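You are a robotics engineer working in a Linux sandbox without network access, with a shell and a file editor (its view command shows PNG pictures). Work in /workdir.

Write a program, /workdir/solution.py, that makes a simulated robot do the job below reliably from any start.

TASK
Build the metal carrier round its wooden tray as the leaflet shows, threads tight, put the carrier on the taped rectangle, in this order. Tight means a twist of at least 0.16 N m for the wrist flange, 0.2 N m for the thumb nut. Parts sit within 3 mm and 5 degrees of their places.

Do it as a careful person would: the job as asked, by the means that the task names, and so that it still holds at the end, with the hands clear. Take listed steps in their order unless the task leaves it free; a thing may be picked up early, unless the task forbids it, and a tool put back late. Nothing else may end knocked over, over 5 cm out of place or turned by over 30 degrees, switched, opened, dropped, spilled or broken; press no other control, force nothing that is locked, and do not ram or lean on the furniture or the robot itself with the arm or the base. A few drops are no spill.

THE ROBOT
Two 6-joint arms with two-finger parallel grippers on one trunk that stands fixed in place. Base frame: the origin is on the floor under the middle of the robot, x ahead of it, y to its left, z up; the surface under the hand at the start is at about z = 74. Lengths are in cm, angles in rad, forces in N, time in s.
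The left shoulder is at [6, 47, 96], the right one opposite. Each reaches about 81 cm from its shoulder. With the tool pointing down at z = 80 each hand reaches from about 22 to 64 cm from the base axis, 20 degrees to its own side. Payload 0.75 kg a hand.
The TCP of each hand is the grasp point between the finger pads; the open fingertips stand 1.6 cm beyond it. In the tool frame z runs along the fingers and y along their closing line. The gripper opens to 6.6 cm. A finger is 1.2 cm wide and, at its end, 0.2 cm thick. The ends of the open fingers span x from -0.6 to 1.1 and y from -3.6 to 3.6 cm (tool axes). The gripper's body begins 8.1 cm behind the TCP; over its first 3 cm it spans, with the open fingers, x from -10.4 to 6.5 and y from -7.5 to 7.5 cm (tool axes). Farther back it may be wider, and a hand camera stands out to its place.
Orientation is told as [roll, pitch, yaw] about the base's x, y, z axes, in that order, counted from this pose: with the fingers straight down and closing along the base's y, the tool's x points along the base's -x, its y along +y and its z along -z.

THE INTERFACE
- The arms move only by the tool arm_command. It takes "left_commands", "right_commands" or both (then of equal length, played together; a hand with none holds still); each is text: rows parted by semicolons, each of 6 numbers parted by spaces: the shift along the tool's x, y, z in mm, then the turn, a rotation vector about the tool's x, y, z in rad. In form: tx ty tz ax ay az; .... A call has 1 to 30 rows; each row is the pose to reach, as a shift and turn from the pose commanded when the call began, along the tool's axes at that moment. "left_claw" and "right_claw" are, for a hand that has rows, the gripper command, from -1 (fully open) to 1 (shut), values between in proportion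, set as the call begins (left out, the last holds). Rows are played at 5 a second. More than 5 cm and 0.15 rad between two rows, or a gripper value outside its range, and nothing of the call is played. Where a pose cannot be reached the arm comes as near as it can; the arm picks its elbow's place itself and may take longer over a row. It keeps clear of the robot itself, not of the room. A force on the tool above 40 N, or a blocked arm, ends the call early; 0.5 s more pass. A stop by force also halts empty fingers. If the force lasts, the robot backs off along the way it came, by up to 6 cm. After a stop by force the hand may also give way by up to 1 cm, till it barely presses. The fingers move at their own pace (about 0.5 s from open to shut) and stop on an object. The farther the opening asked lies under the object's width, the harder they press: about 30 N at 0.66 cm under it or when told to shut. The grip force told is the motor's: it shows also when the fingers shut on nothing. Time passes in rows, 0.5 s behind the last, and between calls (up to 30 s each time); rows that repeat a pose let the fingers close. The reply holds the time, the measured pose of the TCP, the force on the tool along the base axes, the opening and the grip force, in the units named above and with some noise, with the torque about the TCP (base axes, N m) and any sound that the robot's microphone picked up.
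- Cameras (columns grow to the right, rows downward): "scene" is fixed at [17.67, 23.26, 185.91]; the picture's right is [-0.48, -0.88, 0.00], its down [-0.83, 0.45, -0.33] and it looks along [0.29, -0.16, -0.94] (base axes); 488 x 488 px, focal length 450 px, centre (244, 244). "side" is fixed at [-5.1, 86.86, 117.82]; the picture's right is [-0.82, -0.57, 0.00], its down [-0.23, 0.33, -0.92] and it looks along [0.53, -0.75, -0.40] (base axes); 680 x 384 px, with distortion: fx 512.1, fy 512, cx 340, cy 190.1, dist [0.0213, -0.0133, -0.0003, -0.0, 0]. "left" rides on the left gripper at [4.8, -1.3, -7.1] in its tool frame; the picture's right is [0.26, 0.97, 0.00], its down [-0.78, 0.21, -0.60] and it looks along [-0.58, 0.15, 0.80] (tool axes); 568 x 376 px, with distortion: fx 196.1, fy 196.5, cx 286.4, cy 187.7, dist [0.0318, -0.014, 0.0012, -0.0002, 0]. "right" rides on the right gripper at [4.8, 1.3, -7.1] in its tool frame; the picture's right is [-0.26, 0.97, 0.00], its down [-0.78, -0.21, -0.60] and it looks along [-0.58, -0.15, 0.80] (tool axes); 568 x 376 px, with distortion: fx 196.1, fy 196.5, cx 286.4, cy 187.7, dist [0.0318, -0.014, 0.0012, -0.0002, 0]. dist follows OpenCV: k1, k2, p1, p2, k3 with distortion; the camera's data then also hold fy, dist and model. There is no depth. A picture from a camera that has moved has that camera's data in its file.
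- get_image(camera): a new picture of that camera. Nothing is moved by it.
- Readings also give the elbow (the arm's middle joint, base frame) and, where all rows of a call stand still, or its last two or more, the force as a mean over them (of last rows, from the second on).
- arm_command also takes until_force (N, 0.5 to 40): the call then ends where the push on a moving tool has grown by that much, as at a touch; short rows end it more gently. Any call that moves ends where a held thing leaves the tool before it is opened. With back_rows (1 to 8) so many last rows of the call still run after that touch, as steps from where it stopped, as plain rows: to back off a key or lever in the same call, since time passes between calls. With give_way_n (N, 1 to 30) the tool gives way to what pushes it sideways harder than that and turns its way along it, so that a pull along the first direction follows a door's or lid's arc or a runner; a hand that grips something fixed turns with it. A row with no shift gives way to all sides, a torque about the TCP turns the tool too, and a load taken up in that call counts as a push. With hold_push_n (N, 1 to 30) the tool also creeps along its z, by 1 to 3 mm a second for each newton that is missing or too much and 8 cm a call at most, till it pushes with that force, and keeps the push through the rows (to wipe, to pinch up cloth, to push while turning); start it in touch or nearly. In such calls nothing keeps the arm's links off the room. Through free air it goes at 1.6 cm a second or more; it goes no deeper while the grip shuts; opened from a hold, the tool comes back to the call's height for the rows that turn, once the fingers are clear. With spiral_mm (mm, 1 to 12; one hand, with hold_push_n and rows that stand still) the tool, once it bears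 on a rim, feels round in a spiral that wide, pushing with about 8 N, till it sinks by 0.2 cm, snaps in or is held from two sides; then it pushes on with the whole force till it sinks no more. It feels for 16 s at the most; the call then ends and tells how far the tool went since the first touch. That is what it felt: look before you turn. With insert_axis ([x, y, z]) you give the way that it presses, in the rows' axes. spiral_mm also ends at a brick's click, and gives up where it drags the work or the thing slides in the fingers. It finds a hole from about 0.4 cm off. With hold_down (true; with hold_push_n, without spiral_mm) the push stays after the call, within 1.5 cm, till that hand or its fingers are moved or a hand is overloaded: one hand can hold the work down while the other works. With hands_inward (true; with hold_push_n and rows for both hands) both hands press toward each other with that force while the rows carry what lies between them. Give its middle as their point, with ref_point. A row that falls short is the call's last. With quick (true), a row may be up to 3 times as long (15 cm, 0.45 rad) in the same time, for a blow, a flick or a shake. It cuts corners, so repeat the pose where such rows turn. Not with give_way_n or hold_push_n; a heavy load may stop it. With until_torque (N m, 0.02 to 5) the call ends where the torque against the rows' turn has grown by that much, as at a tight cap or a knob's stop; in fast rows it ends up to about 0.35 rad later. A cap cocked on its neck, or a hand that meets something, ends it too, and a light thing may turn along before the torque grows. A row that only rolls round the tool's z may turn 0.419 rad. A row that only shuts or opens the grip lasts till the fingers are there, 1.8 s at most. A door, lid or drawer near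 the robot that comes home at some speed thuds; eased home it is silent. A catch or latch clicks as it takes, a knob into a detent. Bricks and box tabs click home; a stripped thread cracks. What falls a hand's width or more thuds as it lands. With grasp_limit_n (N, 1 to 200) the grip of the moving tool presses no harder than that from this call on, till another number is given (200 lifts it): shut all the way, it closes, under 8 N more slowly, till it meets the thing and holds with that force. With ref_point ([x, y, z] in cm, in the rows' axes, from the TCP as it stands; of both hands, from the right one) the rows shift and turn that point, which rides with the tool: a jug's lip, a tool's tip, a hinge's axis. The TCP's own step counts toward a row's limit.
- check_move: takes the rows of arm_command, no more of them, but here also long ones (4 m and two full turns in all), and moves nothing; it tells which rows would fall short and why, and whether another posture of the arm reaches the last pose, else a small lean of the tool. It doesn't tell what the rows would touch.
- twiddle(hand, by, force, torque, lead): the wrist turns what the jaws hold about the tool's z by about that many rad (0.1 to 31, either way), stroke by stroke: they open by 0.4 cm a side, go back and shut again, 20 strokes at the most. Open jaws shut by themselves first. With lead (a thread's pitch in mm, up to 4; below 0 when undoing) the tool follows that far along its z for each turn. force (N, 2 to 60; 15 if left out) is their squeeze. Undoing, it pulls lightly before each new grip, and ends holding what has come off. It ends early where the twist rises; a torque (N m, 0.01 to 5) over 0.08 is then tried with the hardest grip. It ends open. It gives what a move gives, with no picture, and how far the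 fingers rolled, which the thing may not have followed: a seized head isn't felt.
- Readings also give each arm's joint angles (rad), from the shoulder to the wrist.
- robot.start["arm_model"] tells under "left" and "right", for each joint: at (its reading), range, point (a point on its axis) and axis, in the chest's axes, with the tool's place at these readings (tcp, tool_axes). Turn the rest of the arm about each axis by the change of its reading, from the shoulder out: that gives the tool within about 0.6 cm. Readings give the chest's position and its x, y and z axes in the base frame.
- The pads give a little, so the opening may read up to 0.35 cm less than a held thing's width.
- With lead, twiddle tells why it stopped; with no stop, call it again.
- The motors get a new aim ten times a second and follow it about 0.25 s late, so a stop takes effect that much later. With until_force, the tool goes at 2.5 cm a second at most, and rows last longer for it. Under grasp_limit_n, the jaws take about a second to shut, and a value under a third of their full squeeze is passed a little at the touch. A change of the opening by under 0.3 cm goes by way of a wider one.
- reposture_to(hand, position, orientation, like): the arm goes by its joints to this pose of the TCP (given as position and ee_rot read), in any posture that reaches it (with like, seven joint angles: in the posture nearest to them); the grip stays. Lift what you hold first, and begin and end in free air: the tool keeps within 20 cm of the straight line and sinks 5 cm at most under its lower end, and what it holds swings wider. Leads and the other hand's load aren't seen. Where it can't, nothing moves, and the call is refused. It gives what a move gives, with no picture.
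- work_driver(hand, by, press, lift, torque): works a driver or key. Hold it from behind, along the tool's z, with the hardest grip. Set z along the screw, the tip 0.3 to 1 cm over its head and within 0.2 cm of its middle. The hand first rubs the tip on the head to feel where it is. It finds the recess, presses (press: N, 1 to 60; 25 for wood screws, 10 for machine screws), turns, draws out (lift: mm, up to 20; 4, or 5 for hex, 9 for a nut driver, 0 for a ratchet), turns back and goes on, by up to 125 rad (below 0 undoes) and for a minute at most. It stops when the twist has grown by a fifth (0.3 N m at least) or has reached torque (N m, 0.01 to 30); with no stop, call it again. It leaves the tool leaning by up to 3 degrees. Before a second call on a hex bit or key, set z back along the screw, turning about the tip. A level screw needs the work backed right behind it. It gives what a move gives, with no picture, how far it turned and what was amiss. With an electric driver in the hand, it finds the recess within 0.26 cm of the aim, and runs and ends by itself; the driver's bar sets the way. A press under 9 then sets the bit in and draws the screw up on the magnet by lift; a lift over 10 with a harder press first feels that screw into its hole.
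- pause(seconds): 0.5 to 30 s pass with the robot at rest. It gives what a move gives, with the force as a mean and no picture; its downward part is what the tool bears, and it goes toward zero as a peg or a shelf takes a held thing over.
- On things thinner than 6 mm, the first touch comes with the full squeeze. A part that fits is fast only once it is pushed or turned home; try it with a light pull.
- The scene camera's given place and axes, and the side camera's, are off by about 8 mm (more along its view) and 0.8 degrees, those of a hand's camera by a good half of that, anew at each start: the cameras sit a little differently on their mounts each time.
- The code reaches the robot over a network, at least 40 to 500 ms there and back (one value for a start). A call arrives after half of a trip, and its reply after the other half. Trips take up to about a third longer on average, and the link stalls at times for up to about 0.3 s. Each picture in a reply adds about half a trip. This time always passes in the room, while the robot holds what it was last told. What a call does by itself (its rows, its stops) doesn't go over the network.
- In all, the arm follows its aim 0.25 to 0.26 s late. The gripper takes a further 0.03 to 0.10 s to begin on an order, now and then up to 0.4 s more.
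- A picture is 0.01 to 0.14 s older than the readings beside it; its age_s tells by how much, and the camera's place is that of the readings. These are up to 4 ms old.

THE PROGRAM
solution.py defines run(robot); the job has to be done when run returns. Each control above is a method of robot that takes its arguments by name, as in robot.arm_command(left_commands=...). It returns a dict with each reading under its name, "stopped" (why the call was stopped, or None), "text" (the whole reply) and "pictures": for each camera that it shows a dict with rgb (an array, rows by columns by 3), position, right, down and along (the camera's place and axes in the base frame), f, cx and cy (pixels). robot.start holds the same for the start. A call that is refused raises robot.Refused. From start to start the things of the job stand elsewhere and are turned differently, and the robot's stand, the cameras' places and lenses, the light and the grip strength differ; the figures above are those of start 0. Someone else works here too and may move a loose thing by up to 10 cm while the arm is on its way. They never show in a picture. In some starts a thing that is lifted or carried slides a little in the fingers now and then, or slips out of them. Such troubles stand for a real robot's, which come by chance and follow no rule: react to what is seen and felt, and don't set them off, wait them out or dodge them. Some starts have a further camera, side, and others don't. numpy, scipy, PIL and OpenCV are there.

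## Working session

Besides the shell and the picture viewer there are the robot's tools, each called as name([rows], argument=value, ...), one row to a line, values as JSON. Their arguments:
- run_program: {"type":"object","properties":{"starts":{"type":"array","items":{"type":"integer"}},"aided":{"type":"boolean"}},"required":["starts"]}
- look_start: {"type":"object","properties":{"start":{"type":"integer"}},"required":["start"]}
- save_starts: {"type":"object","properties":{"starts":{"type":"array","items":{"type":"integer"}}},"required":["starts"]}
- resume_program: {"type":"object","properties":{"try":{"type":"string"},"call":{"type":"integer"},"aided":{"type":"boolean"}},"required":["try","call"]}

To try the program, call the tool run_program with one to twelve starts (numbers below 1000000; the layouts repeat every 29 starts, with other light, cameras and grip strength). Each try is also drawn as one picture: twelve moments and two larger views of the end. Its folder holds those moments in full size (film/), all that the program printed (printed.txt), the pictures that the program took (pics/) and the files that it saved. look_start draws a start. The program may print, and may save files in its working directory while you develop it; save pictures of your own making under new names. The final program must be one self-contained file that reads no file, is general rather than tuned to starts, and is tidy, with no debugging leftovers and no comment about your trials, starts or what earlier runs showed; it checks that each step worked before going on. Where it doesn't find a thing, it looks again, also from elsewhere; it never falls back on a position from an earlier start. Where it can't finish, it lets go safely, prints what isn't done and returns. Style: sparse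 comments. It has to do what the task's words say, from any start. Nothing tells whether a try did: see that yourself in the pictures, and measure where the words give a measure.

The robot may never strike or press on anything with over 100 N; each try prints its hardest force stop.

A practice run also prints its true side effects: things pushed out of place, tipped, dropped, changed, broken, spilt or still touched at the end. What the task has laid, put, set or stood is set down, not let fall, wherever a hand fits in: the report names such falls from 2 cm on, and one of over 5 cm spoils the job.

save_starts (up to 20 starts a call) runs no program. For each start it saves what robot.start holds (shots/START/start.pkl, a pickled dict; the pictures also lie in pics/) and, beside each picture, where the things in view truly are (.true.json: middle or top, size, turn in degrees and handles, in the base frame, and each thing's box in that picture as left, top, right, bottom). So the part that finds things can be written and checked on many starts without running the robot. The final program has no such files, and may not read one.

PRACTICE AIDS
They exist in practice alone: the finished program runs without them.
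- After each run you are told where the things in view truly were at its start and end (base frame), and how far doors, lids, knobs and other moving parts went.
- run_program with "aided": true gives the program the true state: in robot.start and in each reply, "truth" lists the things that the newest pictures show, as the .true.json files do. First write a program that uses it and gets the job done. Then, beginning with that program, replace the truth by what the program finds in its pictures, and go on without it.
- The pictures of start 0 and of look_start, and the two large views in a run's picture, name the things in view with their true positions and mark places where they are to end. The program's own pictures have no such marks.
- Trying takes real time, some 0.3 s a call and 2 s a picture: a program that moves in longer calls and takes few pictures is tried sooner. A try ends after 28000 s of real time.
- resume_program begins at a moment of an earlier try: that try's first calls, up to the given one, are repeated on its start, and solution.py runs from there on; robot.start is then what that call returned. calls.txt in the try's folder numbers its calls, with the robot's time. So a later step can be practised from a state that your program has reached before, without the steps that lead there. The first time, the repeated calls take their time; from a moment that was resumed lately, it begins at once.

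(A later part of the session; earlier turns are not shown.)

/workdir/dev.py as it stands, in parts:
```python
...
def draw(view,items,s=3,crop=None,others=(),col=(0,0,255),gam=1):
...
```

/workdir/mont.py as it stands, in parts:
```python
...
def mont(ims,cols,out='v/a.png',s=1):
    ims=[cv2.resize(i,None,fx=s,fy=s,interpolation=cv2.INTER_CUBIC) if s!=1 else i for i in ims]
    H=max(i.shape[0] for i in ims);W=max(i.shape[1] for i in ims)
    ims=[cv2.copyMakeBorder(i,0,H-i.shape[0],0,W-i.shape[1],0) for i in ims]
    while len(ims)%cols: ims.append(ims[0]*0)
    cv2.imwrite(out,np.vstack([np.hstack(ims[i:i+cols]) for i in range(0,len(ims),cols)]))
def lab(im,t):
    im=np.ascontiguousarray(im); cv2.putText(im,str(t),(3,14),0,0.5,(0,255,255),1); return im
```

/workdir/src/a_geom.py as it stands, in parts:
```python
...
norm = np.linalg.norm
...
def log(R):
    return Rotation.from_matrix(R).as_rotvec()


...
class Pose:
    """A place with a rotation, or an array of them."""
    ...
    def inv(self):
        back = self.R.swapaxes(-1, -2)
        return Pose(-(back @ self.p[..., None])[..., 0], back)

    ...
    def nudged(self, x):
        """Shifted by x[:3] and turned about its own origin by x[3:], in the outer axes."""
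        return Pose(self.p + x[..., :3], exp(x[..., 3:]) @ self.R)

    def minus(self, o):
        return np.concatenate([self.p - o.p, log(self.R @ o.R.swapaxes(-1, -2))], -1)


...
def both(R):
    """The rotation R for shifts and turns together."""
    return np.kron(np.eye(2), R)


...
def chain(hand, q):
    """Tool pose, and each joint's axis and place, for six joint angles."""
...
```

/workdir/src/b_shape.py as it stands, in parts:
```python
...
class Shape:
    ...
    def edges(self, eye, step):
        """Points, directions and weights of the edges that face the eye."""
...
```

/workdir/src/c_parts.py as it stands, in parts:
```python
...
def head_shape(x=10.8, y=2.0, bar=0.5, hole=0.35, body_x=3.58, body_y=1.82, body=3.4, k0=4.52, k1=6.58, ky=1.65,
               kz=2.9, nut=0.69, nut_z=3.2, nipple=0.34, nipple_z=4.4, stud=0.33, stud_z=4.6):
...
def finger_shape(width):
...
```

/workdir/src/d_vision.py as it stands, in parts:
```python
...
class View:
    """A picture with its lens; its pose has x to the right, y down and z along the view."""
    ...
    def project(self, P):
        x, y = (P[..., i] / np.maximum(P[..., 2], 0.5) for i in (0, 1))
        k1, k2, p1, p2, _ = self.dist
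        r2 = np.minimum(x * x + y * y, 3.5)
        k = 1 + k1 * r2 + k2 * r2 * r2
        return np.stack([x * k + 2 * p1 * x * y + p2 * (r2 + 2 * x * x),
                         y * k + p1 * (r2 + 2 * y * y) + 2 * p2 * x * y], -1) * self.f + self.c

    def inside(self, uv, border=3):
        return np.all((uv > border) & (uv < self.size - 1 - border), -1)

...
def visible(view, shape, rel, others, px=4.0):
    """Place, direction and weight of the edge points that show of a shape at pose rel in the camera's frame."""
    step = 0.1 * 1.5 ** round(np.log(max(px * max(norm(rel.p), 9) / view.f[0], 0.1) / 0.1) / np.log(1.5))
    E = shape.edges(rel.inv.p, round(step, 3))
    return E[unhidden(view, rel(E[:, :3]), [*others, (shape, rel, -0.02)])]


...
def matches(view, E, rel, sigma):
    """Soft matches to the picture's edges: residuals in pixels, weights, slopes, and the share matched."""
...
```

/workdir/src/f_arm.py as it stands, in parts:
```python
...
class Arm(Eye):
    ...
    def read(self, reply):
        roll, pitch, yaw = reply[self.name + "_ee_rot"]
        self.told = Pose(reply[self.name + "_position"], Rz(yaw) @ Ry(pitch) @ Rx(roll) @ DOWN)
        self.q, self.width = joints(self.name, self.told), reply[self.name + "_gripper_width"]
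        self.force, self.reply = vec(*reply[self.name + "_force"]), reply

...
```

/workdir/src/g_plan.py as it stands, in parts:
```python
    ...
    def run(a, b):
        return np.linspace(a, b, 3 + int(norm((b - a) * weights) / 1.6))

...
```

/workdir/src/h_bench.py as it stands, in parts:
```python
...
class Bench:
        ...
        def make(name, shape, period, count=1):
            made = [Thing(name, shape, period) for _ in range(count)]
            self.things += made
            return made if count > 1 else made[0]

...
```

```bash
cd /workdir; cat runs/006_start0/log.txt | cut -c1-200
```

```text
[3 8s p1] hunt 0 leaflet (76.11 -1.93 74.00 y11.8 t0.0) {'ease': 0.0}
[3 8s p1] hunt 0 rectangle (48.13 -28.15 74.00 y89.9 t0.0) {'ease': 0.0}
[3 8s p1] hunt 0 carrier (54.78 -7.85 74.00 y-179.3 t0.0) {'ease': 0.0}
[3 8s p1] hunt 0 tray (45.03 31.18 74.00 y98.9 t0.0) {'ease': 0.0}
[3 8s p1] hunt 0 pad (45.02 49.19 74.00 y96.3 t0.0) {'ease': 0.0}
[3 8s p1] hunt 0 rack (63.41 34.68 74.00 y-0.7 t0.0) {'ease': 0.0}
[3 8s p1] hunt 0 head (63.68 -31.25 74.00 y16.5 t0.0) {'ease': 0.0}
[3 8s p1] hunt 0 flange (64.53 46.77 74.00 y0.1 t0.0) {'ease': 0.0}
[3 8s p1] hunt 0 nut (47.75 7.21 74.00 y0.0 t0.0) {'ease': 0.0}
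[3 8s p1] hunt 0 nut (55.46 9.50 74.00 y-0.0 t0.0) {'ease': 0.0}
[3 8s p1] hunt 0 coupler (55.62 16.86 74.00 y-0.0 t0.0) {'ease': 0.0}
[3 8s p1] hunt 0 coupler (76.40 36.58 74.00 y-0.0 t0.0) {'ease': 0.0}
[5 20s p2]    fit pic 1 right carrier sh0.90 ti0.75 pa0.79 off0.7 d [-2.02 -0.94 -1.32] [-1.7  1.9  1.2]
[5 20s p2]    fit pic 1 right rectangle sh0.85 ti0.75 pa0.34 off1.1 d [-0.03 -0.06  0.23] [-0.3  0.   0.3]
[5 20s p2]    fit pic 1 right head sh0.91 ti0.86 pa0.53 off1.1 d [0.07 0.1  0.05] [-0.  -0.5  0.2]
[7 25s p3]    fit pic 2 right carrier sh0.90 ti0.84 pa0.92 off0.9 d [ 0.25 -0.09  0.3 ] [-0.1 -0.7 -0. ]
[7 25s p3]    fit pic 2 right rectangle sh0.94 ti0.82 pa0.63 off0.2 d [-0.03  0.04  0.01] [ 0.  -0.   0.1]
[7 25s p3]    fit pic 2 right nut sh0.00 ti0.00 pa0.00 off0.0 d [ 0. -0.  0.] [-0.  0.  0.]
[7 25s p3]    fit pic 2 right nut sh0.00 ti0.00 pa0.00 off0.0 d [0. 0. 0.] [ 0. -0.  0.]
[9 29s p4]    fit pic 3 right carrier sh0.93 ti0.91 pa0.97 off0.3 d [-0.08  0.14 -0.01] [-0. -0.  0.]
[9 29s p4]    fit pic 3 right rectangle sh0.91 ti0.87 pa0.84 off0.6 d [-0.11  0.09  0.02] [-0.1  0.  -0.1]
[9 29s p4]    fit pic 3 right nut sh0.00 ti0.00 pa0.00 off0.0 d [0. 0. 0.] [0. 0. 0.]
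[9 29s p4]    fit pic 3 right nut sh0.00 ti0.00 pa0.00 off0.0 d [-0.  0. -0.] [-0.  0. -0.]
[11 32s p5]    fit pic 4 right carrier sh0.96 ti0.92 pa0.86 off1.5 d [-0.04  0.19  0.13] [ 0.1  0.1 -0.1]
[11 32s p5]    fit pic 4 right rectangle sh0.96 ti0.93 pa0.72 off0.9 d [-0.05  0.05  0.06] [-0.1 -0.   0. ]
[11 32s p5]    fit pic 4 right head sh0.87 ti1.00 pa0.64 off0.4 d [-0.05 -0.04 -0.03] [-0.  0.  0.]
[11 32s p5]    fit pic 4 right nut sh0.95 ti0.45 pa1.00 off0.3 d [-0.05  0.16 -0.  ] [ 0. -0.  0.]
[11 32s p5]    fit pic 4 right nut sh0.92 ti0.73 pa1.00 off0.4 d [0.04 0.15 0.  ] [ 0. -0. -0.]
[13 34s p6]    fit pic 5 right carrier sh0.93 ti0.87 pa0.96 off0.3 d [0.02 0.11 0.01] [ 0.  -0.  -0.1]
[13 34s p6]    fit pic 5 right rectangle sh0.95 ti0.90 pa0.76 off0.6 d [-0.    0.03  0.03] [-0.1 -0.   0. ]
[15 38s p7]    fit pic 6 right carrier sh0.92 ti0.92 pa0.86 off0.7 d [-0.02 -0.08  0.04] [-0.  -0.  -0.1]
[15 38s p7]    fit pic 6 right rectangle sh0.87 ti0.82 pa0.61 off0.7 d [-0.06 -0.07  0.04] [ 0.   0.  -0.2]
[15 38s p7]    fit pic 6 right head sh0.82 ti0.92 pa0.74 off0.8 d [ 0.02 -0.03 -0.02] [ 0.  -0.  -0.9]
[17 40s p8]    fit pic 7 right carrier sh0.92 ti0.89 pa0.94 off0.7 d [-0.05 -0.02  0.01] [0.  0.1 0. ]
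[17 40s p8]    fit pic 7 right rectangle sh0.88 ti0.86 pa0.73 off1.2 d [-0.05 -0.03  0.06] [-0.1  0.  -0. ]
[17 40s p8]    fit pic 7 right head sh0.86 ti0.97 pa1.00 off0.7 d [ 0.04  0.   -0.04] [-0.  -0.   0.1]
[17 40s p8] cal right [-0.28  0.33 -1.03  2.11 -1.44 -0.72] [ 0.155 -0.167 -0.353] margin 2.1350641810602706
[17 40s p8] leaflet (76.52 -1.91 74.00 y11.8 t0.0)
[17 40s p8] rectangle (48.36 -27.97 74.00 y90.0 t0.0)
[17 40s p8] carrier (54.98 -7.80 74.00 y-179.2 t0.0)
[17 40s p8] tray (45.14 31.29 74.00 y99.0 t0.0)
[17 40s p8] pad (45.06 49.36 74.00 y96.3 t0.0)
[17 40s p8] rack (63.45 34.86 74.00 y-0.6 t0.0)
[17 40s p8] head (63.82 -31.14 73.99 y16.6 t0.0)
[17 40s p8] flange (64.57 46.96 74.00 y0.1 t0.0)
[17 40s p8] nut (47.79 7.41 74.00 y0.0 t0.0)
[17 40s p8] nut (55.55 9.73 74.00 y-0.0 t0.0)
[17 40s p8] coupler (55.69 17.02 74.00 y-0.0 t0.0)
[17 40s p8] coupler (76.45 36.77 74.00 y-0.0 t0.0)
[21 46s p8] settle True 3 [ 0.04  0.01 -0.11] stretch 49.5
[22 46s p9]    fit pic 8 right head sh0.86 ti0.96 pa1.00 off2.3 d [0.05 0.11 0.11] [-0.2 -0.2  0.1]
[24 49s p10]    fit pic 9 right head sh0.77 ti0.93 pa1.00 off1.6 d [ 0.14 -0.13 -0.09] [-0.1 -0.1  0.1]
[26 52s p11]    fit pic 10 right head sh0.88 ti0.95 pa0.92 off1.4 d [-0.04  0.11  0.07] [-0.1 -0.  -0.1]
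[28 54s p12]    fit pic 11 right head sh0.83 ti0.91 pa0.85 off1.9 d [ 0.12  0.27 -0.07] [ 0.2 -0.1 -0.1]
[32 62s p12] settle True 3 [-0.05  0.02  0.06] stretch 51.2
[33 62s p13]    fit pic 12 right carrier sh0.95 ti0.91 pa0.67 off2.0 d [ 0.05 -0.2  -0.05] [-0.1 -0.3 -0.2]
[35 66s p14]    fit pic 13 right carrier sh0.87 ti0.63 pa0.70 off0.8 d [-0.03 -0.   -0.03] [ 0.1 -0.   0.1]
[37 70s p15]    fit pic 14 right carrier sh0.93 ti0.95 pa0.82 off1.5 d [ 0.01  0.   -0.04] [-0.2 -0.   0. ]
[39 73s p16]    fit pic 15 right carrier sh0.89 ti0.75 pa0.80 off0.8 d [-0.02  0.03 -0.03] [-0.1 -0.1 -0.1]
[42 80s p17]    fit pic 16 left tray sh0.93 ti1.00 pa0.90 off1.5 d [-0.66  0.4  -0.53] [ 0.1 -1.8 -5.7]
[44 85s p18]    fit pic 17 left tray sh0.90 ti0.99 pa0.84 off2.1 d [-0.   -0.51  0.15] [ 0.7 -1.5  0.4]
[44 85s p18]    fit pic 17 left flange sh0.89 ti1.00 pa0.64 off0.3 d [0.04 0.02 0.09] [ 0.1 -0.1 -0. ]
[44 85s p18]    fit pic 17 left rack sh0.66 ti1.00 pa0.13 off1.0 d [-0.35 -0.22  0.03] [ 0.  -0.  -0.4]
[46 87s p19]    fit pic 18 left tray sh0.91 ti1.00 pa0.85 off1.0 d [ 0.    0.01 -0.02] [ 0.2 -0.3  0.1]
[46 87s p19]    fit pic 18 left flange sh0.87 ti1.00 pa0.29 off0.2 d [ 0.06 -0.07  0.01] [ 0. -0. -0.]
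[46 87s p19]    fit pic 18 left rack sh0.56 ti1.00 pa0.22 off0.7 d [ 0.22 -0.24  0.04] [-0.  -0.2 -0.4]
[48 89s p20]    fit pic 19 left rack sh0.94 ti0.98 pa0.64 off0.8 d [-0.18 -0.09  0.08] [ 0.2 -0.1 -0. ]
[48 89s p20]    fit pic 19 left flange sh0.94 ti1.00 pa0.16 off0.1 d [0.05 0.02 0.01] [ 0. -0. -0.]
[48 89s p20]    fit pic 19 left tray sh0.85 ti1.00 pa0.69 off1.2 d [ 0.05  0.01 -0.  ] [ 0.3 -0.2  0.1]
[48 89s p20]    fit pic 19 left nut sh0.00 ti0.00 pa0.00 off0.0 d [ 0. -0.  0.] [ 0. -0. -0.]
[48 89s p20]    fit pic 19 left nut sh0.00 ti0.00 pa0.00 off0.0 d [ 0. -0.  0.] [ 0.  0. -0.]
[50 91s p21]    fit pic 20 left tray sh0.90 ti0.96 pa0.91 off1.3 d [ 0.01 -0.06 -0.04] [ 0.3 -0.1 -0.2]
[50 91s p21]    fit pic 20 left flange sh0.74 ti1.00 pa0.16 off0.2 d [ 0.06 -0.08 -0.01] [-0.  0. -0.]
[50 91s p21]    fit pic 20 left rack sh0.74 ti1.00 pa0.32 off0.9 d [-0.03 -0.26  0.07] [ 0.  -0.1 -0.2]
[50 91s p21]    fit pic 20 left nut sh0.00 ti0.00 pa0.00 off0.0 d [ 0.  0. -0.] [0. 0. 0.]
[50 91s p21]    fit pic 20 left nut sh0.00 ti0.00 pa0.00 off0.0 d [ 0. -0. -0.] [-0. -0.  0.]
[52 93s p22]    fit pic 21 left tray sh0.86 ti0.95 pa0.94 off0.7 d [-0.05  0.02 -0.04] [-0.  -0.1 -0.1]
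[52 93s p22]    fit pic 21 left flange sh0.90 ti1.00 pa0.56 off0.3 d [ 0.05 -0.03 -0.04] [-0.   0.  -0.3]
[52 93s p22]    fit pic 21 left rack sh0.71 ti1.00 pa0.31 off1.0 d [-0.13 -0.21  0.04] [ 0.1  0.  -0.5]
[52 93s p22]    fit pic 21 left nut sh0.00 ti0.00 pa0.00 off0.0 d [-0.  0. -0.] [0. 0. 0.]
[54 94s p23]    fit pic 22 left tray sh0.90 ti0.93 pa0.85 off0.7 d [0.03 0.01 0.02] [-0.1 -0.2  0.1]
[54 94s p23]    fit pic 22 left flange sh0.84 ti1.00 pa0.15 off0.1 d [ 0.04 -0.04  0.  ] [-0.  -0.  -0.1]
[54 94s p23]    fit pic 22 left rack sh1.00 ti1.00 pa0.03 off0.4 d [ 0.02 -0.15 -0.  ] [-0.   0.   0.1]
[54 94s p23] cal left [-1.94  0.18 -0.46  2.35  1.65  4.34] [-0.963  0.096  0.222] margin 2.087493798284471
[54 94s p23] leaflet (75.90 -1.01 74.00 y12.7 t0.0)
[54 94s p23] rectangle (48.15 -27.48 74.00 y90.8 t0.0)
[54 94s p23] carrier (54.48 -7.24 74.00 y-178.4 t0.1)
[54 94s p23] tray (44.03 31.64 74.00 y100.0 t0.0)
[54 94s p23] pad (43.65 49.75 74.00 y97.2 t0.0)
[54 94s p23] rack (62.12 35.51 74.00 y0.4 t0.0)
[54 94s p23] head (63.69 -30.36 74.00 y17.4 t0.0)
[54 94s p23] flange (63.18 47.59 74.00 y0.4 t0.0)
[54 94s p23] nut (47.06 7.87 74.00 y-0.0 t0.0)
[54 94s p23] nut (54.78 10.30 74.00 y-0.1 t0.0)
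[54 94s p23] coupler (54.78 17.58 74.00 y-0.0 t0.0)
[54 94s p23] coupler (75.21 37.64 74.00 y-0.0 t0.0)
[60 104s p23] settle True 5 [-0.02 -0.04 -0.1 ] stretch 53.1
[61 104s p24]    fit pic 23 left flange sh0.93 ti1.00 pa0.85 off0.9 d [ 0.07  0.14 -0.12] [-0.   0.1  0.5]
[63 107s p25]    fit pic 24 left flange sh0.88 ti1.00 pa1.00 off0.6 d [ 0.18 -0.07 -0.03] [-0.   0.  -0.4]
[67 115s p25] settle True 3 [-0.01  0.05 -0.09] stretch 52.4
[68 115s p26]    fit pic 25 left nut sh0.84 ti1.00 pa1.00 off1.4 d [ 0.06 -0.48 -0.06] [0.  0.  4.2]
[70 117s p27]    fit pic 26 left nut sh0.90 ti1.00 pa1.00 off0.4 d [ 0.04 -0.04 -0.03] [-0.  -0.  -0.6]
[77 130s p27] settle True 6 [-0.05 -0.03 -0.03] stretch 51.8
[78 130s p28]    fit pic 27 left nut sh0.86 ti1.00 pa1.00 off0.9 d [ 0.08 -0.07 -0.08] [ 0.   0.  -2.5]
[80 133s p29]    fit pic 28 left nut sh0.89 ti1.00 pa1.00 off0.5 d [ 0.08  0.02 -0.03] [-0.   0.   0.1]
[84 139s p29] settle True 3 [-0.02  0.02 -0.02] stretch 51.0
[85 139s p30]    fit pic 29 left coupler sh0.84 ti1.00 pa1.00 off0.8 d [ 0.25 -0.07  0.01] [-0.  -0.1 -0. ]
[87 141s p31]    fit pic 30 left coupler sh0.88 ti1.00 pa1.00 off0.4 d [ 0.01 -0.04 -0.01] [-0.  -0.1 -0.1]
[88 145s p31] settle True 0 [0.01 0.04 0.07] stretch 47.3
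[89 145s p32]    fit pic 31 left tray sh0.93 ti0.95 pa0.92 off2.1 d [ 0.08  0.03 -0.01] [ 0.4  0.2 -0.1]
[91 148s p33]    fit pic 32 left tray sh0.85 ti0.88 pa0.76 off2.1 d [ 0.02  0.02 -0.05] [0.3 0.2 0.3]
[93 150s p34]    fit pic 33 left tray sh0.91 ti0.87 pa0.83 off1.8 d [0.03 0.04 0.01] [ 0.3  0.1 -0.2]
[95 154s p35]    fit pic 34 left tray sh0.77 ti0.89 pa0.82 off2.6 d [-0.03 -0.05 -0.05] [0.2 0.4 0.4]
[98 160s p35] settle True 2 [-0.01 -0.02  0.03] stretch 38.9
[99 160s p36]    fit pic 35 left pad sh0.86 ti0.89 pa0.64 off1.9 d [-0.26  0.21  0.08] [ 0.1 -0.   0.5]
[99 160s p36]    fit pic 35 left cartridge sh0.77 ti0.40 pa0.66 off2.5 d [-0.15 -0.46 -0.01] [0.2 0.  0.4]
[99 160s p36]    fit pic 35 left cartridge sh0.75 ti0.64 pa0.84 off3.2 d [-0.27 -0.48 -0.01] [0.3 0.1 0.9]
[99 160s p36]    fit pic 35 left cartridge sh0.74 ti0.68 pa0.97 off2.9 d [-0.16 -0.47  0.02] [0.3 0.  1.5]
[99 160s p36]    fit pic 35 left cartridge sh0.72 ti0.58 pa0.97 off2.7 d [ 0.27 -0.39  0.05] [ 0.1  0.  -1.5]
[99 160s p36]    fit pic 35 left cartridge sh0.72 ti0.69 pa0.86 off3.3 d [0.25 0.52 0.01] [ 0.3  0.  -0.8]
[101 163s p37]    fit pic 36 left pad sh0.88 ti0.74 pa0.52 off1.2 d [-0.03  0.    0.05] [ 0.1 -0.2 -0.2]
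[101 163s p37]    fit pic 36 left cartridge sh0.65 ti0.51 pa0.51 off0.8 d [-0.05  0.1  -0.01] [ 0.2  0.  -0.5]
[101 163s p37]    fit pic 36 left cartridge sh0.61 ti0.73 pa0.38 off2.0 d [-0.27  0.24 -0.07] [0.  0.  0.4]
[101 163s p37]    fit pic 36 left cartridge sh0.68 ti0.71 pa0.45 off2.8 d [-0.41  0.29 -0.09] [0.1 0.1 0.3]
[101 163s p37]    fit pic 36 left cartridge sh0.67 ti0.85 pa0.82 off3.3 d [-0.26  0.25 -0.07] [ 0.5  0.1 -2.9]
[101 163s p37]    fit pic 36 left cartridge sh0.55 ti0.92 pa0.87 off3.9 d [-0.26 -0.66 -0.08] [ 0.   0.  -1.6]
[103 166s p38]    fit pic 37 left pad sh0.84 ti0.93 pa0.57 off0.7 d [ 0.01 -0.02  0.04] [-0.  0. -0.]
[103 166s p38]    fit pic 37 left cartridge sh0.53 ti0.85 pa0.54 off1.4 d [ 0.14 -0.04  0.02] [ 0.1  0.  -1.2]
[103 166s p38]    fit pic 37 left cartridge sh0.71 ti0.88 pa0.38 off0.7 d [-0.03 -0.06 -0.  ] [-0.1 -0.   0.7]
[103 166s p38]    fit pic 37 left cartridge sh0.69 ti0.66 pa0.50 off2.1 d [-0.08  0.37 -0.04] [ 0.2  0.  -1. ]
[103 166s p38]    fit pic 37 left cartridge sh0.60 ti0.83 pa0.90 off2.4 d [-0.01  0.46  0.02] [0.1 0.  1.2]
[103 166s p38]    fit pic 37 left cartridge sh0.61 ti0.94 pa0.82 off2.4 d [-0.01  0.35  0.02] [-0.2 -0.   2. ]
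[105 170s p39]    fit pic 38 left pad sh0.85 ti0.92 pa0.55 off0.7 d [-0.02  0.03  0.04] [0.  0.  0.2]
[105 170s p39]    fit pic 38 left cartridge sh0.73 ti0.67 pa0.68 off1.8 d [-0.12  0.22  0.03] [0.3 0.  1.4]
[105 170s p39]    fit pic 38 left cartridge sh0.68 ti0.64 pa0.76 off2.5 d [0.31 0.03 0.03] [ 0.3 -0.   0.9]
[105 170s p39]    fit pic 38 left cartridge sh0.50 ti0.78 pa0.95 off2.9 d [ 0.32  0.08 -0.02] [-0.3 -0.1  1.6]
[105 170s p39]    fit pic 38 left cartridge sh0.66 ti0.71 pa0.85 off2.8 d [0.15 0.41 0.03] [0.4 0.  1.3]
[105 170s p39]    fit pic 38 left cartridge sh0.72 ti0.81 pa0.65 off3.0 d [ 0.31  0.24 -0.03] [ 0.1 -0.1 -1.1]
[113 179s p39] settle True 7 [-0.02  0.03 -0.02] stretch 51.7
[114 179s p40]    fit pic 39 left rack sh0.83 ti1.00 pa0.49 off0.7 d [-0.1  -0.08  0.02] [-0.   0.  -0.3]
[114 179s p40]    fit pic 39 left plate sh0.73 ti1.00 pa0.84 off1.9 d [ 0.16 -0.11  0.01] [0.1 0.2 0.5]
[114 179s p40]    fit pic 39 left plate sh0.70 ti0.97 pa0.42 off2.0 d [ 0.14 -0.1   0.01] [0.  0.8 0.7]
[116 183s p41]    fit pic 40 left rack sh0.60 ti0.88 pa0.70 off1.8 d [0.03 0.1  0.13] [-0.1 -0.  -0.2]
[116 183s p41]    fit pic 40 left plate sh0.80 ti1.00 pa0.70 off1.7 d [ 0.09 -0.11  0.07] [ 0.2 -0.4 -0.5]
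[116 183s p41]    fit pic 40 left plate sh0.74 ti1.00 pa0.58 off1.7 d [ 0.08 -0.05  0.02] [ 0.2 -1.  -0.5]
[118 186s p42]    fit pic 41 left rack sh0.60 ti1.00 pa0.50 off0.9 d [-0.14 -0.1   0.02] [-0.   0.1  0.2]
[118 186s p42]    fit pic 41 left plate sh0.68 ti1.00 pa0.82 off1.6 d [0.   0.27 0.03] [-0.2 -0.1 -0.3]
[118 186s p42]    fit pic 41 left plate sh0.64 ti1.00 pa0.50 off2.1 d [0.17 0.23 0.  ] [-0.1 -0.2 -0.3]
[120 188s p43]    fit pic 42 left rack sh0.88 ti1.00 pa0.42 off0.5 d [0.02 0.05 0.03] [-0.  -0.   0.2]
[120 188s p43]    fit pic 42 left plate sh0.72 ti1.00 pa0.72 off2.0 d [-0.03 -0.07 -0.07] [0.3 0.1 0.6]
[120 188s p43]    fit pic 42 left plate sh0.70 ti1.00 pa0.19 off1.2 d [-0.03 -0.25 -0.05] [ 0.  -0.3 -0. ]
[127 198s p43] settle True 6 [ 0.04 -0.02  0.08] stretch 57.2
[128 198s p44]    fit pic 43 left carrier sh0.92 ti1.00 pa0.45 off1.5 d [ 0.2  -0.07  0.04] [ 0.1 -0.2  0.6]
[130 201s p45]    fit pic 44 left carrier sh0.88 ti1.00 pa0.70 off0.9 d [-0.01  0.02 -0.01] [ 0.   0.1 -0. ]
[132 203s p46]    fit pic 45 left carrier sh0.89 ti0.96 pa0.62 off1.4 d [ 0.02 -0.02 -0.05] [-0.  -0.2  0.1]
[134 206s p47]    fit pic 46 left carrier sh0.86 ti0.95 pa0.49 off0.6 d [ 0.01 -0.03  0.02] [ 0.1 -0.1  0. ]
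[135 212s p47] leaflet (75.80 -0.94 74.00 y13.0 t0.0)
[135 212s p47] rectangle (48.18 -27.60 74.00 y91.0 t0.0)
[135 212s p47] carrier (54.48 -7.37 74.00 y-178.1 t0.1)
[135 212s p47] tray (43.73 31.70 73.99 y100.2 t0.1)
[135 212s p47] pad (43.12 49.91 74.01 y97.5 t0.0)
[135 212s p47] rack (61.78 35.59 74.00 y0.4 t0.0)
[135 212s p47] head (63.68 -30.46 74.00 y17.6 t0.0)
[135 212s p47] flange (62.92 47.76 74.00 y0.8 t0.0)
[135 212s p47] nut (46.99 7.64 74.00 y0.7 t0.0)
[135 212s p47] nut (54.68 10.19 74.00 y-2.4 t0.0)
[135 212s p47] coupler (54.79 17.52 74.00 y0.5 t0.0)
[135 212s p47] coupler (74.96 37.72 74.00 y-0.0 t0.0)
[135 212s p47] real 234 cpu 21
[135 212s p47] left x [-2.01 -0.8   1.1   2.38  0.83  4.5 ] [-0.95  0.13  0.19] [-0.35  0.38 -0.07] sag [  3. -11.   3.  -3.  -2.   0.] stick [ 2. 19.  3.  8.  6.  3.]
[135 212s p47] right x [ 0.35  0.24 -0.87  2.16 -1.5  -1.04] [ 0.12 -0.2  -0.37] [ 0.1   0.46 -0.14] sag [  6.  -4.  -4. -16.   2.  11.] stick [ 2. 19.  7.  5.  5.  8.]
```

```bash
cd /workdir; for s in 4 6 28; do echo == $s; grep -v "   fit pic" runs/006_start$s/log.txt | cut -c1-170 | awk '/hunt/||/settle/||/cal /||/ x \[/||/Trace/||/Error/||/<arm/||/REFUSED/'; tail -16 runs/006_start$s/log.txt | head -13; done
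```

```text
== 4
[3 8s p1] hunt 0 leaflet (71.87 5.93 74.00 y1.5 t0.0) {'ease': 0.0}
[3 8s p1] hunt 0 rectangle (42.71 -29.22 74.00 y90.0 t0.0) {'ease': 0.0}
[3 8s p1] hunt 0 carrier (47.55 4.55 74.00 y-90.0 t0.0) {'ease': 0.0}
[3 8s p1] hunt 0 tray (42.50 30.21 74.00 y98.6 t0.0) {'ease': 0.0}
[3 8s p1] hunt 0 pad (42.04 49.05 74.00 y98.9 t0.0) {'ease': 0.0}
[3 8s p1] hunt 0 rack (62.42 43.16 74.00 y12.1 t0.0) {'ease': 0.0}
[3 8s p1] hunt 0 head (31.50 -5.72 74.00 y89.1 t0.0) {'ease': 0.0}
[3 8s p1] hunt 0 flange (66.09 19.21 74.00 y0.1 t0.0) {'ease': 0.0}
[3 8s p1] hunt 0 nut (60.80 13.32 74.00 y-0.0 t0.0) {'ease': 0.0}
[3 8s p1] hunt 0 nut (46.85 -22.12 74.00 y-0.1 t0.0) {'ease': 0.0}
[3 8s p1] hunt 0 coupler (62.20 -16.04 74.00 y0.0 t0.0) {'ease': 0.0}
[3 8s p1] hunt 0 coupler (60.43 27.38 74.00 y-0.0 t0.0) {'ease': 0.0}
[17 38s p8] cal right [-1.2  -0.27 -0.01  3.44  0.66  1.33] [ 0.041 -0.327 -0.319] margin 2.212776854488967
[20 43s p8] settle True 2 [-0.01 -0.    0.02] stretch 51.8
[32 58s p12] settle True 4 [-0.    0.05  0.02] stretch 41.0
[40 67s p14] settle True 4 [-0.   -0.03 -0.11] stretch 53.6
[47 81s p16] settle True 3 [ 0.01 -0.01 -0.01] stretch 50.2
[69 124s p27] cal left [ 0.43 -0.18  0.11 -0.47 -1.79 -3.88] [-0.082  0.411 -0.016] margin 1.828582872995691
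[75 134s p27] settle True 5 [-0.04  0.02  0.03] stretch 52.5
[85 149s p29] settle True 6 [-0.04  0.02  0.  ] stretch 51.0
[94 158s p31] settle True 5 [-0.01  0.01 -0.02] stretch 46.4
[99 165s p33] settle True 1 [ 0.03  0.02 -0.01] stretch 40.2
[108 181s p37] settle True 1 [-0.01 -0.05  0.09] stretch 42.9
[122 198s p41] settle True 6 [-0.03  0.05 -0.01] stretch 47.9
[138 220s p45] settle False 8 [0.06 0.06 0.01] stretch 48.6
[146 238s p49] left x [ 0.45 -0.2   0.21 -0.46 -1.75 -3.7 ] [-0.02  0.4  -0.03] [ 0.11 -0.28 -0.17] sag [ 3. -8. -0.  1. -1.  1.] stick [ 2. 16.  5.  3.  5.  8.]
[146 238s p49] right x [-1.52 -0.5   0.34  3.46  0.52  1.25] [ 0.04 -0.35 -0.33] [-0.31  0.26 -0.1 ] sag [ 4. -4. -3. -4.  2.  3.] stick [ 2. 17.  5.  3.  7.  3.]
[145 233s p49]    fit pic 48 left carrier sh0.91 ti0.97 pa0.79 off0.7 d [ 0.01 -0.02  0.01] [0.1 0.  0.1]
[146 238s p49] leaflet (71.99 6.31 74.00 y1.1 t0.0)
[146 238s p49] rectangle (42.44 -28.52 74.00 y89.6 t0.0)
[146 238s p49] carrier (47.68 4.86 74.02 y-90.3 t0.1)
[146 238s p49] tray (42.76 30.76 73.99 y98.3 t0.1)
[146 238s p49] pad (42.16 49.88 74.00 y97.7 t0.0)
[146 238s p49] rack (62.52 43.54 74.00 y11.7 t0.0)
[146 238s p49] head (31.39 -5.14 74.00 y88.8 t0.0)
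[146 238s p49] flange (66.22 19.58 74.00 y-1.1 t0.0)
[146 238s p49] nut (60.86 13.78 74.00 y0.2 t0.0)
[146 238s p49] nut (46.59 -21.67 74.00 y1.3 t0.0)
[146 238s p49] coupler (62.22 -15.71 74.00 y0.0 t0.0)
[146 238s p49] coupler (60.68 27.92 74.00 y-0.4 t0.0)
== 6
[3 8s p1] hunt 0 leaflet (68.03 -17.01 74.00 y3.3 t0.0) {'ease': 0.0}
[3 8s p1] hunt 0 rectangle (37.77 -43.39 74.00 y89.5 t0.0) {'ease': 0.0}
[3 8s p1] hunt 0 carrier (42.70 -10.61 74.00 y92.5 t0.0) {'ease': 0.0}
[3 8s p1] hunt 0 tray (35.10 14.17 74.00 y89.6 t0.0) {'ease': 0.0}
[3 8s p1] hunt 0 pad (38.29 32.41 74.00 y86.2 t0.0) {'ease': 0.0}
[3 8s p1] hunt 0 rack (60.70 27.62 74.00 y13.8 t0.0) {'ease': 0.0}
[3 8s p1] hunt 0 head (54.15 -43.72 74.00 y116.2 t0.0) {'ease': 0.0}
[3 8s p1] hunt 0 flange (53.27 10.32 74.00 y0.0 t0.0) {'ease': 0.0}
[3 8s p1] hunt 0 nut (34.19 -32.37 74.00 y0.0 t0.0) {'ease': 0.0}
[3 8s p1] hunt 0 nut NO {'ease': 0.0}
[3 8s p1] hunt 0 coupler (59.72 -12.50 74.00 y0.0 t0.0) {'ease': 0.0}
[3 8s p1] hunt 0 coupler (29.79 -6.53 74.00 y-0.0 t0.0) {'ease': 0.0}
[3 8s p1] hunt 0 nut NO {'ease': 0.1}
[6 21s p2] hunt 1 nut NO {'ease': 0.0}
[6 21s p2] hunt 1 nut NO {'ease': 0.2}
[9 26s p3] hunt 2 nut NO {'ease': 0.0}
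[9 26s p3] hunt 2 nut NO {'ease': 0.30000000000000004}
[23 53s p10] cal right [ 0.11  0.16  0.01 -3.09  1.61  1.89] [-0.21   0.362  0.448] margin 2.316080707415688
[26 62s p10] settle True 2 [ 0.06 -0.    0.01] stretch 42.6
[35 78s p14] settle True 1 [-0.03 -0.06  0.13] stretch 30.8
[41 87s p16] settle True 2 [ 0.05 -0.03 -0.08] stretch 50.8
[51 103s p18] settle True 6 [ 0.06 -0.    0.06] stretch 45.0
[57 112s p20] settle True 2 [0.06 0.02 0.01] stretch 45.2
[79 153s p31] cal left [-0.1  -0.21 -0.18  3.78 -2.32  6.61] [-0.178 -0.068  0.281] margin 1.9293757051027938
[83 160s p31] settle True 3 [-0.01  0.02 -0.05] stretch 51.6
[89 167s p33] settle True 2 [ 0.06 -0.03  0.03] stretch 48.4
[105 190s p37] settle False 8 [ 0.07  0.02 -0.1 ] stretch 43.5
[116 213s p41] settle True 2 [-0.06  0.03 -0.03] stretch 51.6
[132 237s p45] settle True 8 [-0.03 -0.01 -0.02] stretch 52.7
[140 264s p49] left x [-0.01 -0.31  0.01  3.77 -2.48  6.64] [-0.2  -0.02  0.26] [-0.24  0.49  0.05] sag [ 4. -5. -4. -1.  3.  4.] stick [ 2. 16.  4.  3.  5.  8.]
[140 264s p49] right x [-0.1  -0.02  0.29 -3.09  1.54  2.03] [-0.2   0.36  0.41] [0.   0.39 0.03] sag [ 3. -4. -3.  2. -1.  0.] stick [ 2. 15.  6.  3.  6.  8.]
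[139 257s p49]    fit pic 48 left carrier sh0.80 ti0.59 pa0.75 off1.0 d [-0.1   0.07  0.04] [-0.1  0.   0.1]
[140 264s p49] leaflet (67.47 -18.49 74.00 y2.9 t0.0)
[140 264s p49] rectangle (36.80 -44.24 74.00 y89.0 t0.0)
[140 264s p49] carrier (42.06 -11.69 74.03 y92.2 t0.0)
[140 264s p49] tray (34.78 13.26 73.99 y89.1 t0.1)
[140 264s p49] pad (38.15 31.51 74.00 y85.8 t0.0)
[140 264s p49] rack (60.18 26.44 74.00 y13.1 t0.0)
[140 264s p49] head (53.09 -44.67 73.99 y115.5 t0.0)
[140 264s p49] flange (52.78 9.26 74.00 y-0.7 t0.0)
[140 264s p49] nut (33.23 -33.17 74.00 y-3.6 t0.0)
[140 264s p49] nut False
[140 264s p49] coupler (59.17 -13.58 74.00 y-0.1 t0.0)
[140 264s p49] coupler (29.16 -7.31 74.00 y0.1 t0.0)
== 28
[3 7s p1] hunt 0 leaflet (56.31 -7.53 74.00 y11.4 t0.0) {'ease': 0.0}
[3 7s p1] hunt 0 rectangle (37.47 -32.13 74.00 y90.1 t0.0) {'ease': 0.0}
[3 7s p1] hunt 0 carrier (36.28 0.51 74.00 y-92.6 t0.0) {'ease': 0.0}
[3 7s p1] hunt 0 tray (34.93 23.63 74.00 y89.7 t0.0) {'ease': 0.0}
[3 7s p1] hunt 0 pad (36.30 41.82 74.00 y88.2 t0.0) {'ease': 0.0}
[3 7s p1] hunt 0 rack (53.07 27.51 74.00 y-0.4 t0.0) {'ease': 0.0}
[3 7s p1] hunt 0 head (62.76 -41.97 74.00 y83.9 t0.0) {'ease': 0.0}
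[3 7s p1] hunt 0 flange (75.75 36.18 74.00 y-0.0 t0.0) {'ease': 0.0}
[3 7s p1] hunt 0 nut (39.79 -20.32 74.00 y-0.1 t0.0) {'ease': 0.0}
[3 7s p1] hunt 0 nut NO {'ease': 0.0}
[3 7s p1] hunt 0 coupler (66.04 22.38 74.00 y-0.0 t0.0) {'ease': 0.0}
[3 7s p1] hunt 0 coupler (63.12 32.93 74.00 y0.0 t0.0) {'ease': 0.0}
[3 7s p1] hunt 0 nut NO {'ease': 0.1}
[6 20s p2] hunt 1 nut NO {'ease': 0.0}
[6 20s p2] hunt 1 nut (56.38 34.54 74.00 y-0.0 t0.0) {'ease': 0.2}
[20 37s p9] cal right [ 0.   -0.06  0.18 -0.63  0.18  1.13] [0.017 0.116 0.391] margin 2.2699997289385685
[26 46s p9] settle True 5 [-0.02 -0.06 -0.15] stretch 47.5
[36 60s p13] settle True 2 [-0.01 -0.01  0.02] stretch 41.6
[43 70s p15] settle True 3 [0.05 0.01 0.01] stretch 52.1
[65 107s p26] cal left [-0.55 -0.17  0.17  0.95  1.4  -1.7 ] [ 0.16  -0.803 -0.071] margin 1.7504459835673216
[70 119s p26] settle True 3 [0.03 0.06 0.11] stretch 56.3
[82 130s p28] settle False 8 [0.12 0.08 0.08] stretch 48.8
[92 144s p30] settle True 6 [-0.04  0.01 -0.07] stretch 58.0
[99 152s p32] settle True 3 [-0.03  0.02 -0.03] stretch 55.3
[108 166s p34] settle True 5 [-0.06  0.03 -0.04] stretch 32.0
[119 180s p38] settle True 3 [ 0.02 -0.05  0.05] stretch 33.9
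[132 196s p42] settle True 5 [ 0.02 -0.07 -0.12] stretch 51.5
[147 210s p46] settle True 7 [ 0.04 -0.03  0.05] stretch 48.2
[155 229s p50] left x [-0.6  -0.17  0.18  0.98  1.5  -1.76] [ 0.07 -0.78 -0.11] [0.09 0.35 0.24] sag [ -2. -24.  -8.  16.   2.  -6.] stick [ 3. 18.  5.  3.  5.  4.]
[155 229s p50] right x [ 0.42  0.04  0.05 -0.72  0.22  1.51] [0.   0.16 0.36] [-0.24  0.17 -0.42] sag [ 4. -3. -3. -2.  1.  3.] stick [ 2. 17.  4.  3.  4.  3.]
[154 222s p50]    fit pic 49 left carrier sh0.83 ti0.97 pa0.83 off1.7 d [-0.01  0.05  0.06] [ 0.  -0.2  0.1]
[155 229s p50] leaflet (56.55 -10.69 74.00 y11.2 t0.0)
[155 229s p50] rectangle (37.23 -33.47 74.00 y90.1 t0.0)
[155 229s p50] carrier (35.87 -0.46 74.04 y-92.3 t0.0)
[155 229s p50] tray (34.50 22.72 73.99 y90.0 t0.0)
[155 229s p50] pad (36.01 40.94 74.00 y87.1 t0.0)
[155 229s p50] rack (52.51 26.63 74.00 y-0.5 t0.0)
[155 229s p50] head (62.54 -42.89 74.00 y84.0 t0.0)
[155 229s p50] flange (75.45 35.26 74.00 y-1.1 t0.0)
[155 229s p50] nut (39.50 -21.59 73.99 y0.5 t0.0)
[155 229s p50] nut (56.10 32.89 74.00 y-0.3 t0.0)
[155 229s p50] coupler (65.70 21.35 74.00 y0.8 t0.0)
[155 229s p50] coupler (62.77 32.00 74.00 y0.6 t0.0)
```

```bash
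cd /workdir; cat old/ba.py | head -80; cat mont.py
```

```text
from dev import *
def fmask(P,cam):
    m=np.median([p['rgb'].max(2) for p in P if p['cam']==cam],0)<55
    m=cv2.morphologyEx(m.astype(np.uint8),cv2.MORPH_OPEN,np.ones((3,3)))
    return cv2.dilate(m,np.ones((9,9),np.uint8))>0
def vis(v,sh,rel,px=4,others=()):
    E=visible(v,sh,rel,others,px); uv=v.project(rel(E[:,:3])).round().astype(int)
    return E[~v.mask[uv[:,1],uv[:,0]]] if hasattr(v,'mask') else E
def coarse(v,sh,rel,R=26,spread=4,rolls=(-9,-6,-3,0,3,6,9)):
    best=(-1,rel)
    M=v.oriented(spread); E=vis(v,sh,rel,6)
    for roll in np.radians(rolls):
      for sc in(0.95,1,1.05):
        r2=Pose(rel.p*sc,exp(unit(rel.p)*roll)@rel.R)
        P,uv,n,w=normals(v,E,r2)
        k=np.round(np.arctan2(n[:,1],n[:,0])*12/np.pi).astype(int)%12
        g=np.arange(-R,R+1,2); d=np.stack(np.meshgrid(g,g),-1).reshape(-1,2)
        q=np.clip(np.round(uv[None]+d[:,None]).astype(int),0,(v.size-1).astype(int))
        S=M[k[None],q[...,1],q[...,0]]@w/w.sum(); i=S.argmax()
        if S[i]>best[0]:
            c=uv.mean(0); best=(S[i],Pose(R=between(unit(v.ray(c)),unit(v.ray(c+d[i]))))@r2)
    return best[1]
def refine(v,sh,rel,sig=(5,4,3,2,1.5,1,1,1),prior=(1.5,.1)):
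    r0=rel; W=np.diag([1/prior[0]**2]*3+[1/prior[1]**2]*3)
    for s in sig:
        E=vis(v,sh,rel); r,w,J,share=matches(v,E,rel,s); w=w/s**2*.3
        rel=rel.nudged(np.linalg.solve(J.T@(J*w[:,None])+W,J.T@(w*r)-W@rel.minus(r0)))
    return rel,share
def skel(sh,eye,ref=None):
    pass
def bundle(views,rels,make,D,free,sig=(2,1.5,1,1,1),sd=0.3,px=2.5,prior=None):
    D0=dict(D); D=dict(D); rels=list(rels); n=len(free); r0=list(rels)
    for s in sig:
        sh=make(D); shs=[make({**D,k:D[k]+1e-3}) for k in free]
        H=np.zeros((n+6*len(views),)*2); b=np.zeros(len(H)); rms=[]
        for i,(v,rel) in enumerate(zip(views,rels)):
            E=vis(v,sh,rel,px); r,w,J,share=matches(v,E,rel,s); w=w/s**2*.5
            eye=rel.inv.p; from scipy.spatial import cKDTree
            step=round(0.1*1.5**round(np.log(max(px*norm(rel.p)/v.f[0],0.1)/0.1)/np.log(1.5)),3)
            A=np.zeros((len(E),len(H))); A[:,n+6*i:n+6*i+6]=J
            for j,s2 in enumerate(shs):
                E2=s2.edges(eye,step); dd,ix=cKDTree(np.c_[E2[:,:3],E2[:,3:6]*.02]).query(np.c_[E[:,:3],E[:,3:6]*.02])
                d=(E2[ix,:3]-E[:,:3])/1e-3; d[dd>0.005]=0
                A[:,j]=np.sum(J[:,:3]*(d@rel.R.T),1)
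            H+=A.T@(A*w[:,None]); b+=A.T@(w*r); rms.append((np.sqrt(w@r**2/w.sum()),share))
            pr=np.array([1.]*3+[100.]*3) if prior is None else np.array([1/prior[0]**2]*3+[1/prior[1]**2]*3)
            sl=slice(n+6*i,n+6*i+6); H[sl,sl]+=np.diag(pr); b[sl]-=pr*rel.minus(r0[i])
        for j,k in enumerate(free): H[j,j]+=1/sd**2; b[j]+=(D0[k]-D[k])/sd**2
        x=np.linalg.solve(H,b)
        for j,k in enumerate(free): D[k]+=x[j]
        rels=[r.nudged(x[n+6*i:n+6*i+6]) for i,r in enumerate(rels)]
    C=np.sqrt(np.diag(np.linalg.inv(H)))
    print(' '.join('%s=%.3f(%.0f)'%(k,D[k],C[j]*1000) for j,k in enumerate(free))); print(np.array(rms).T)
    return D,rels
def load(run,idx):
    P=pickle.load(open(f'runs/{run}/data.pkl','rb'))['pics']; M={}
    V=[]
    for i in idx:
        v=View(P[i]); c=P[i]['cam']
        if c not in M: M[c]=fmask(P,c)
        v.mask=M[c]; v.pic=P[i]; V.append(v)
    return V
import pickle,cv2,numpy as np,sys
def mont(ims,cols,out='v/a.png',s=1):
    ims=[cv2.resize(i,None,fx=s,fy=s,interpolation=cv2.INTER_CUBIC) if s!=1 else i for i in ims]
    H=max(i.shape[0] for i in ims);W=max(i.shape[1] for i in ims)
    ims=[cv2.copyMakeBorder(i,0,H-i.shape[0],0,W-i.shape[1],0) for i in ims]
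    while len(ims)%cols: ims.append(ims[0]*0)
    cv2.imwrite(out,np.vstack([np.hstack(ims[i:i+cols]) for i in range(0,len(ims),cols)]))
def lab(im,t):
    im=np.ascontiguousarray(im); cv2.putText(im,str(t),(3,14),0,0.5,(0,255,255),1); return im
```

```bash
cd /workdir; cat > ba.py <<'EOF'
from dev import *
import inspect
from scipy.spatial import cKDTree
MAKE=dict(leaflet=leaflet_shape,rectangle=tape_shape,carrier=carrier_shape,tray=tray_shape,pad=pad_shape,rack=rack_shape,head=head_shape,flange=flange_shape,nut=nut_shape,coupler=coupler_shape,cartridge=cartridge_shape,plate=plate_shape)
_S={}
def SH(n):
    if n not in _S: _S[n]=MAKE[n]()
    return _S[n]
def loadrun(r):
    d=pickle.load(open(f'/workdir/runs/{r}/data.pkl','rb')); d['run']=r
    return d
def view_of(d,i):
    p=dict(d['pics'][i]); p['rgb']=cv2.imdecode(p['rgb'],1); v=View(p); v.p=p; v.i=i; v.run=d['run']
    x=d['x'][p['cam']] if 0 else p['x']
    m=Pose(*p['mount']).nudged(x[6:])
    v.mount=m
    v.cam=m if p['cam']=='scene' else chain(p['cam'],p['q']+x[:6])[0]@m
    v.fing=[] if p['cam']=='scene' else [(finger_shape(round(p['width'],1)),m.inv,0.12)]
    return v
def others_of(v,skip,rel=None):
    out=list(v.fing)
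    fix=Pose() if rel is None else rel@(v.cam.inv@Pose(*v.p['state'][skip][1])).inv
    for j,(n,T) in enumerate(v.p['state']):
        if T is not None and j!=skip and len(SH(n).solids) and norm(T[0]-v.cam.p)<50: out.append((SH(n),fix@v.cam.inv@Pose(*T),0.06))
    return out
def collect(runs,name,far=28,part=.3):
    out=[]
    for r in runs:
        d=loadrun(r)
        for i,p in enumerate(d['pics']):
            fs={f['i']:f for f in p['fits'] if p['state'][f['i']][0]==name and f['part']>part and f['share']>.5 and norm(f['rel'][0])<far}
            if fs and p['cam']!='scene':
                v=view_of(d,i)
                for f in fs.values():
                    rel=Pose(*f['rel']); out.append([v,rel,others_of(v,f['i'],rel)])
    return out
def dims(make): return {k:p.default for k,p in inspect.signature(make).parameters.items()}
def bundle(items,make,free=None,D=None,sig=(2,1.5,1,1,1),sd=0.3,px=2.5,prior=(.15,.15,.15,.006),fixed=(),zprior=.08):
    D0={**dims(make),**(D or {})}; D=dict(D0); free=[k for k in (free or D) if k not in fixed]; n=len(free); r0=[it[1] for it in items]
    for s in sig:
        sh=make(**D); shs=[make(**{**D,k:D[k]+1e-3}) for k in free]
        H=np.zeros((n+6*len(items),)*2); b=np.zeros(len(H)); rms=[]
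        for i,(v,rel,oth) in enumerate(items):
            E=visible(v,sh,rel,oth,px); sl=slice(n+6*i,n+6*i+6)
            R=both(rel.R); pr=R@np.diag([1/.5**2,1/.5**2,1/zprior**2,1/prior[3]**2,1/prior[3]**2,1/.03**2])@R.T
            H[sl,sl]+=pr; b[sl]-=pr@rel.minus(r0[i])
            if len(E)<5: continue
            r,w,J,share=matches(v,E,rel,s); w=w/s**2*.5
            eye=rel.inv.p
            step=round(0.1*1.5**round(np.log(max(px*max(norm(rel.p),9)/v.f[0],0.1)/0.1)/np.log(1.5)),3)
            A=np.zeros((len(E),n+6)); A[:,n:]=J
            for j,s2 in enumerate(shs):
                E2=s2.edges(eye,step); dd,ix=cKDTree(np.c_[E2[:,:3],E2[:,3:6]*.02]).query(np.c_[E[:,:3],E[:,3:6]*.02])
                d=(E2[ix,:3]-E[:,:3])/1e-3; d[dd>0.005]=0
                A[:,j]=np.sum(J[:,:3]*(d@rel.R.T),1)
            at=np.r_[np.arange(n),n+6*i+np.arange(6)]
            H[np.ix_(at,at)]+=A.T@(A*w[:,None]); b[at]+=A.T@(w*r); rms.append((np.sqrt(w@r**2/w.sum()),share))
        for j,k in enumerate(free): H[j,j]+=1/sd**2; b[j]+=(D0[k]-D[k])/sd**2
        x=np.linalg.solve(H,b)
        for j,k in enumerate(free): D[k]+=x[j]
        for i,it in enumerate(items): it[1]=it[1].nudged(x[n+6*i:n+6*i+6])
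    C=np.sqrt(np.diag(np.linalg.inv(H)))
    print(', '.join('%s=%.3f(%.0f)'%(k,D[k],C[j]*1000) for j,k in enumerate(free))); print('rms,share',np.mean(rms,0),len(items))
    return D
def show(items,sh,out='v/a.png',cols=4,W=380,raw=True,gam=1):
    ims=[]
    for v,rel,oth in items:
        E=sh.edges(rel.inv.p,.3); uv=v.project(rel(E[:,:3])); uv=uv[v.inside(uv)]; 
        a=np.maximum(uv.min(0)-6,0).astype(int); b=(uv.max(0)+6).astype(int); s=max(1,int(np.ceil(W/(b-a).max())))
        for items_ in ([[]] if raw else [])+[[(sh,rel)]]:
            im=draw(v,items_,s,(*a,*b),oth,gam=gam); k=W/max(im.shape[:2]); ims.append(lab(cv2.resize(im,None,fx=k,fy=k,interpolation=cv2.INTER_AREA),'%s %d'%(v.run[-3:],v.i)))
    mont(ims,cols,out)
R6=['006_start%d'%s for s in (0,4,6,28)]
EOF
cat > t6.py <<'EOF'
from ba import *
it=collect(R6,'head'); print(len(it))
D=bundle(it,head_shape,fixed=['x'])
it.sort(key=lambda i:norm(i[1].p))
show(it[:6],head_shape(**D),W=760,cols=2)
EOF
OMP_NUM_THREADS=1 python t6.py
```

```text
19
y=1.966(5), bar=0.687(12), hole=0.338(8), body_x=3.531(7), body_y=1.820(5), body=3.226(15), k0=4.498(7), k1=6.572(8), ky=1.637(6), kz=2.830(16), nut=0.712(7), nut_z=3.122(19), nipple=0.325(7), nipple_z=4.243(22), stud=0.310(9), stud_z=4.457(32)
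rms,share [0.463 0.912] 19
```

View /workdir/v/a.png

```text
read_image /workdir/v/a.png failed: ret.returncode=1, ret.stderr=b'convert: the picture is 1520x4560 pixels; each side may be at most 4096\n'
```

```bash
cd /workdir; sed -i 's/show(it\[:6\],head_shape(\*\*D),W=760,cols=2)/show([it[i] for i in (0,2,4,6)],head_shape(**D),W=700,cols=2)/' t6.py; python - <<'EOF'
import re
s=open('/workdir/mont.py').read()
s=s.replace("""    ims=[cv2.copyMakeBorder(i,0,H-i.shape[0],0,W-i.shape[1],0) for i in ims]
    while len(ims)%cols: ims.append(ims[0]*0)
    cv2.imwrite(out,np.vstack([np.hstack(ims[i:i+cols]) for i in range(0,len(ims),cols)]))""","""    ims=list(ims)
    while len(ims)%cols: ims.append(ims[-1]*0)
    rows=[]
    for k in range(0,len(ims),cols):
        H=max(i.shape[0] for i in ims[k:k+cols]); rows.append(np.hstack([cv2.copyMakeBorder(i,0,H-i.shape[0],0,W-i.shape[1],0) for i in ims[k:k+cols]]))
    cv2.imwrite(out,np.vstack(rows))""")
open('/workdir/mont.py','w').write(s)
EOF
OMP_NUM_THREADS=1 python t6.py
```

```text
19
y=1.966(5), bar=0.687(12), hole=0.338(8), body_x=3.531(7), body_y=1.820(5), body=3.226(15), k0=4.498(7), k1=6.572(8), ky=1.637(6), kz=2.830(16), nut=0.712(7), nut_z=3.122(19), nipple=0.325(7), nipple_z=4.243(22), stud=0.310(9), stud_z=4.457(32)
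rms,share [0.463 0.912] 19
```

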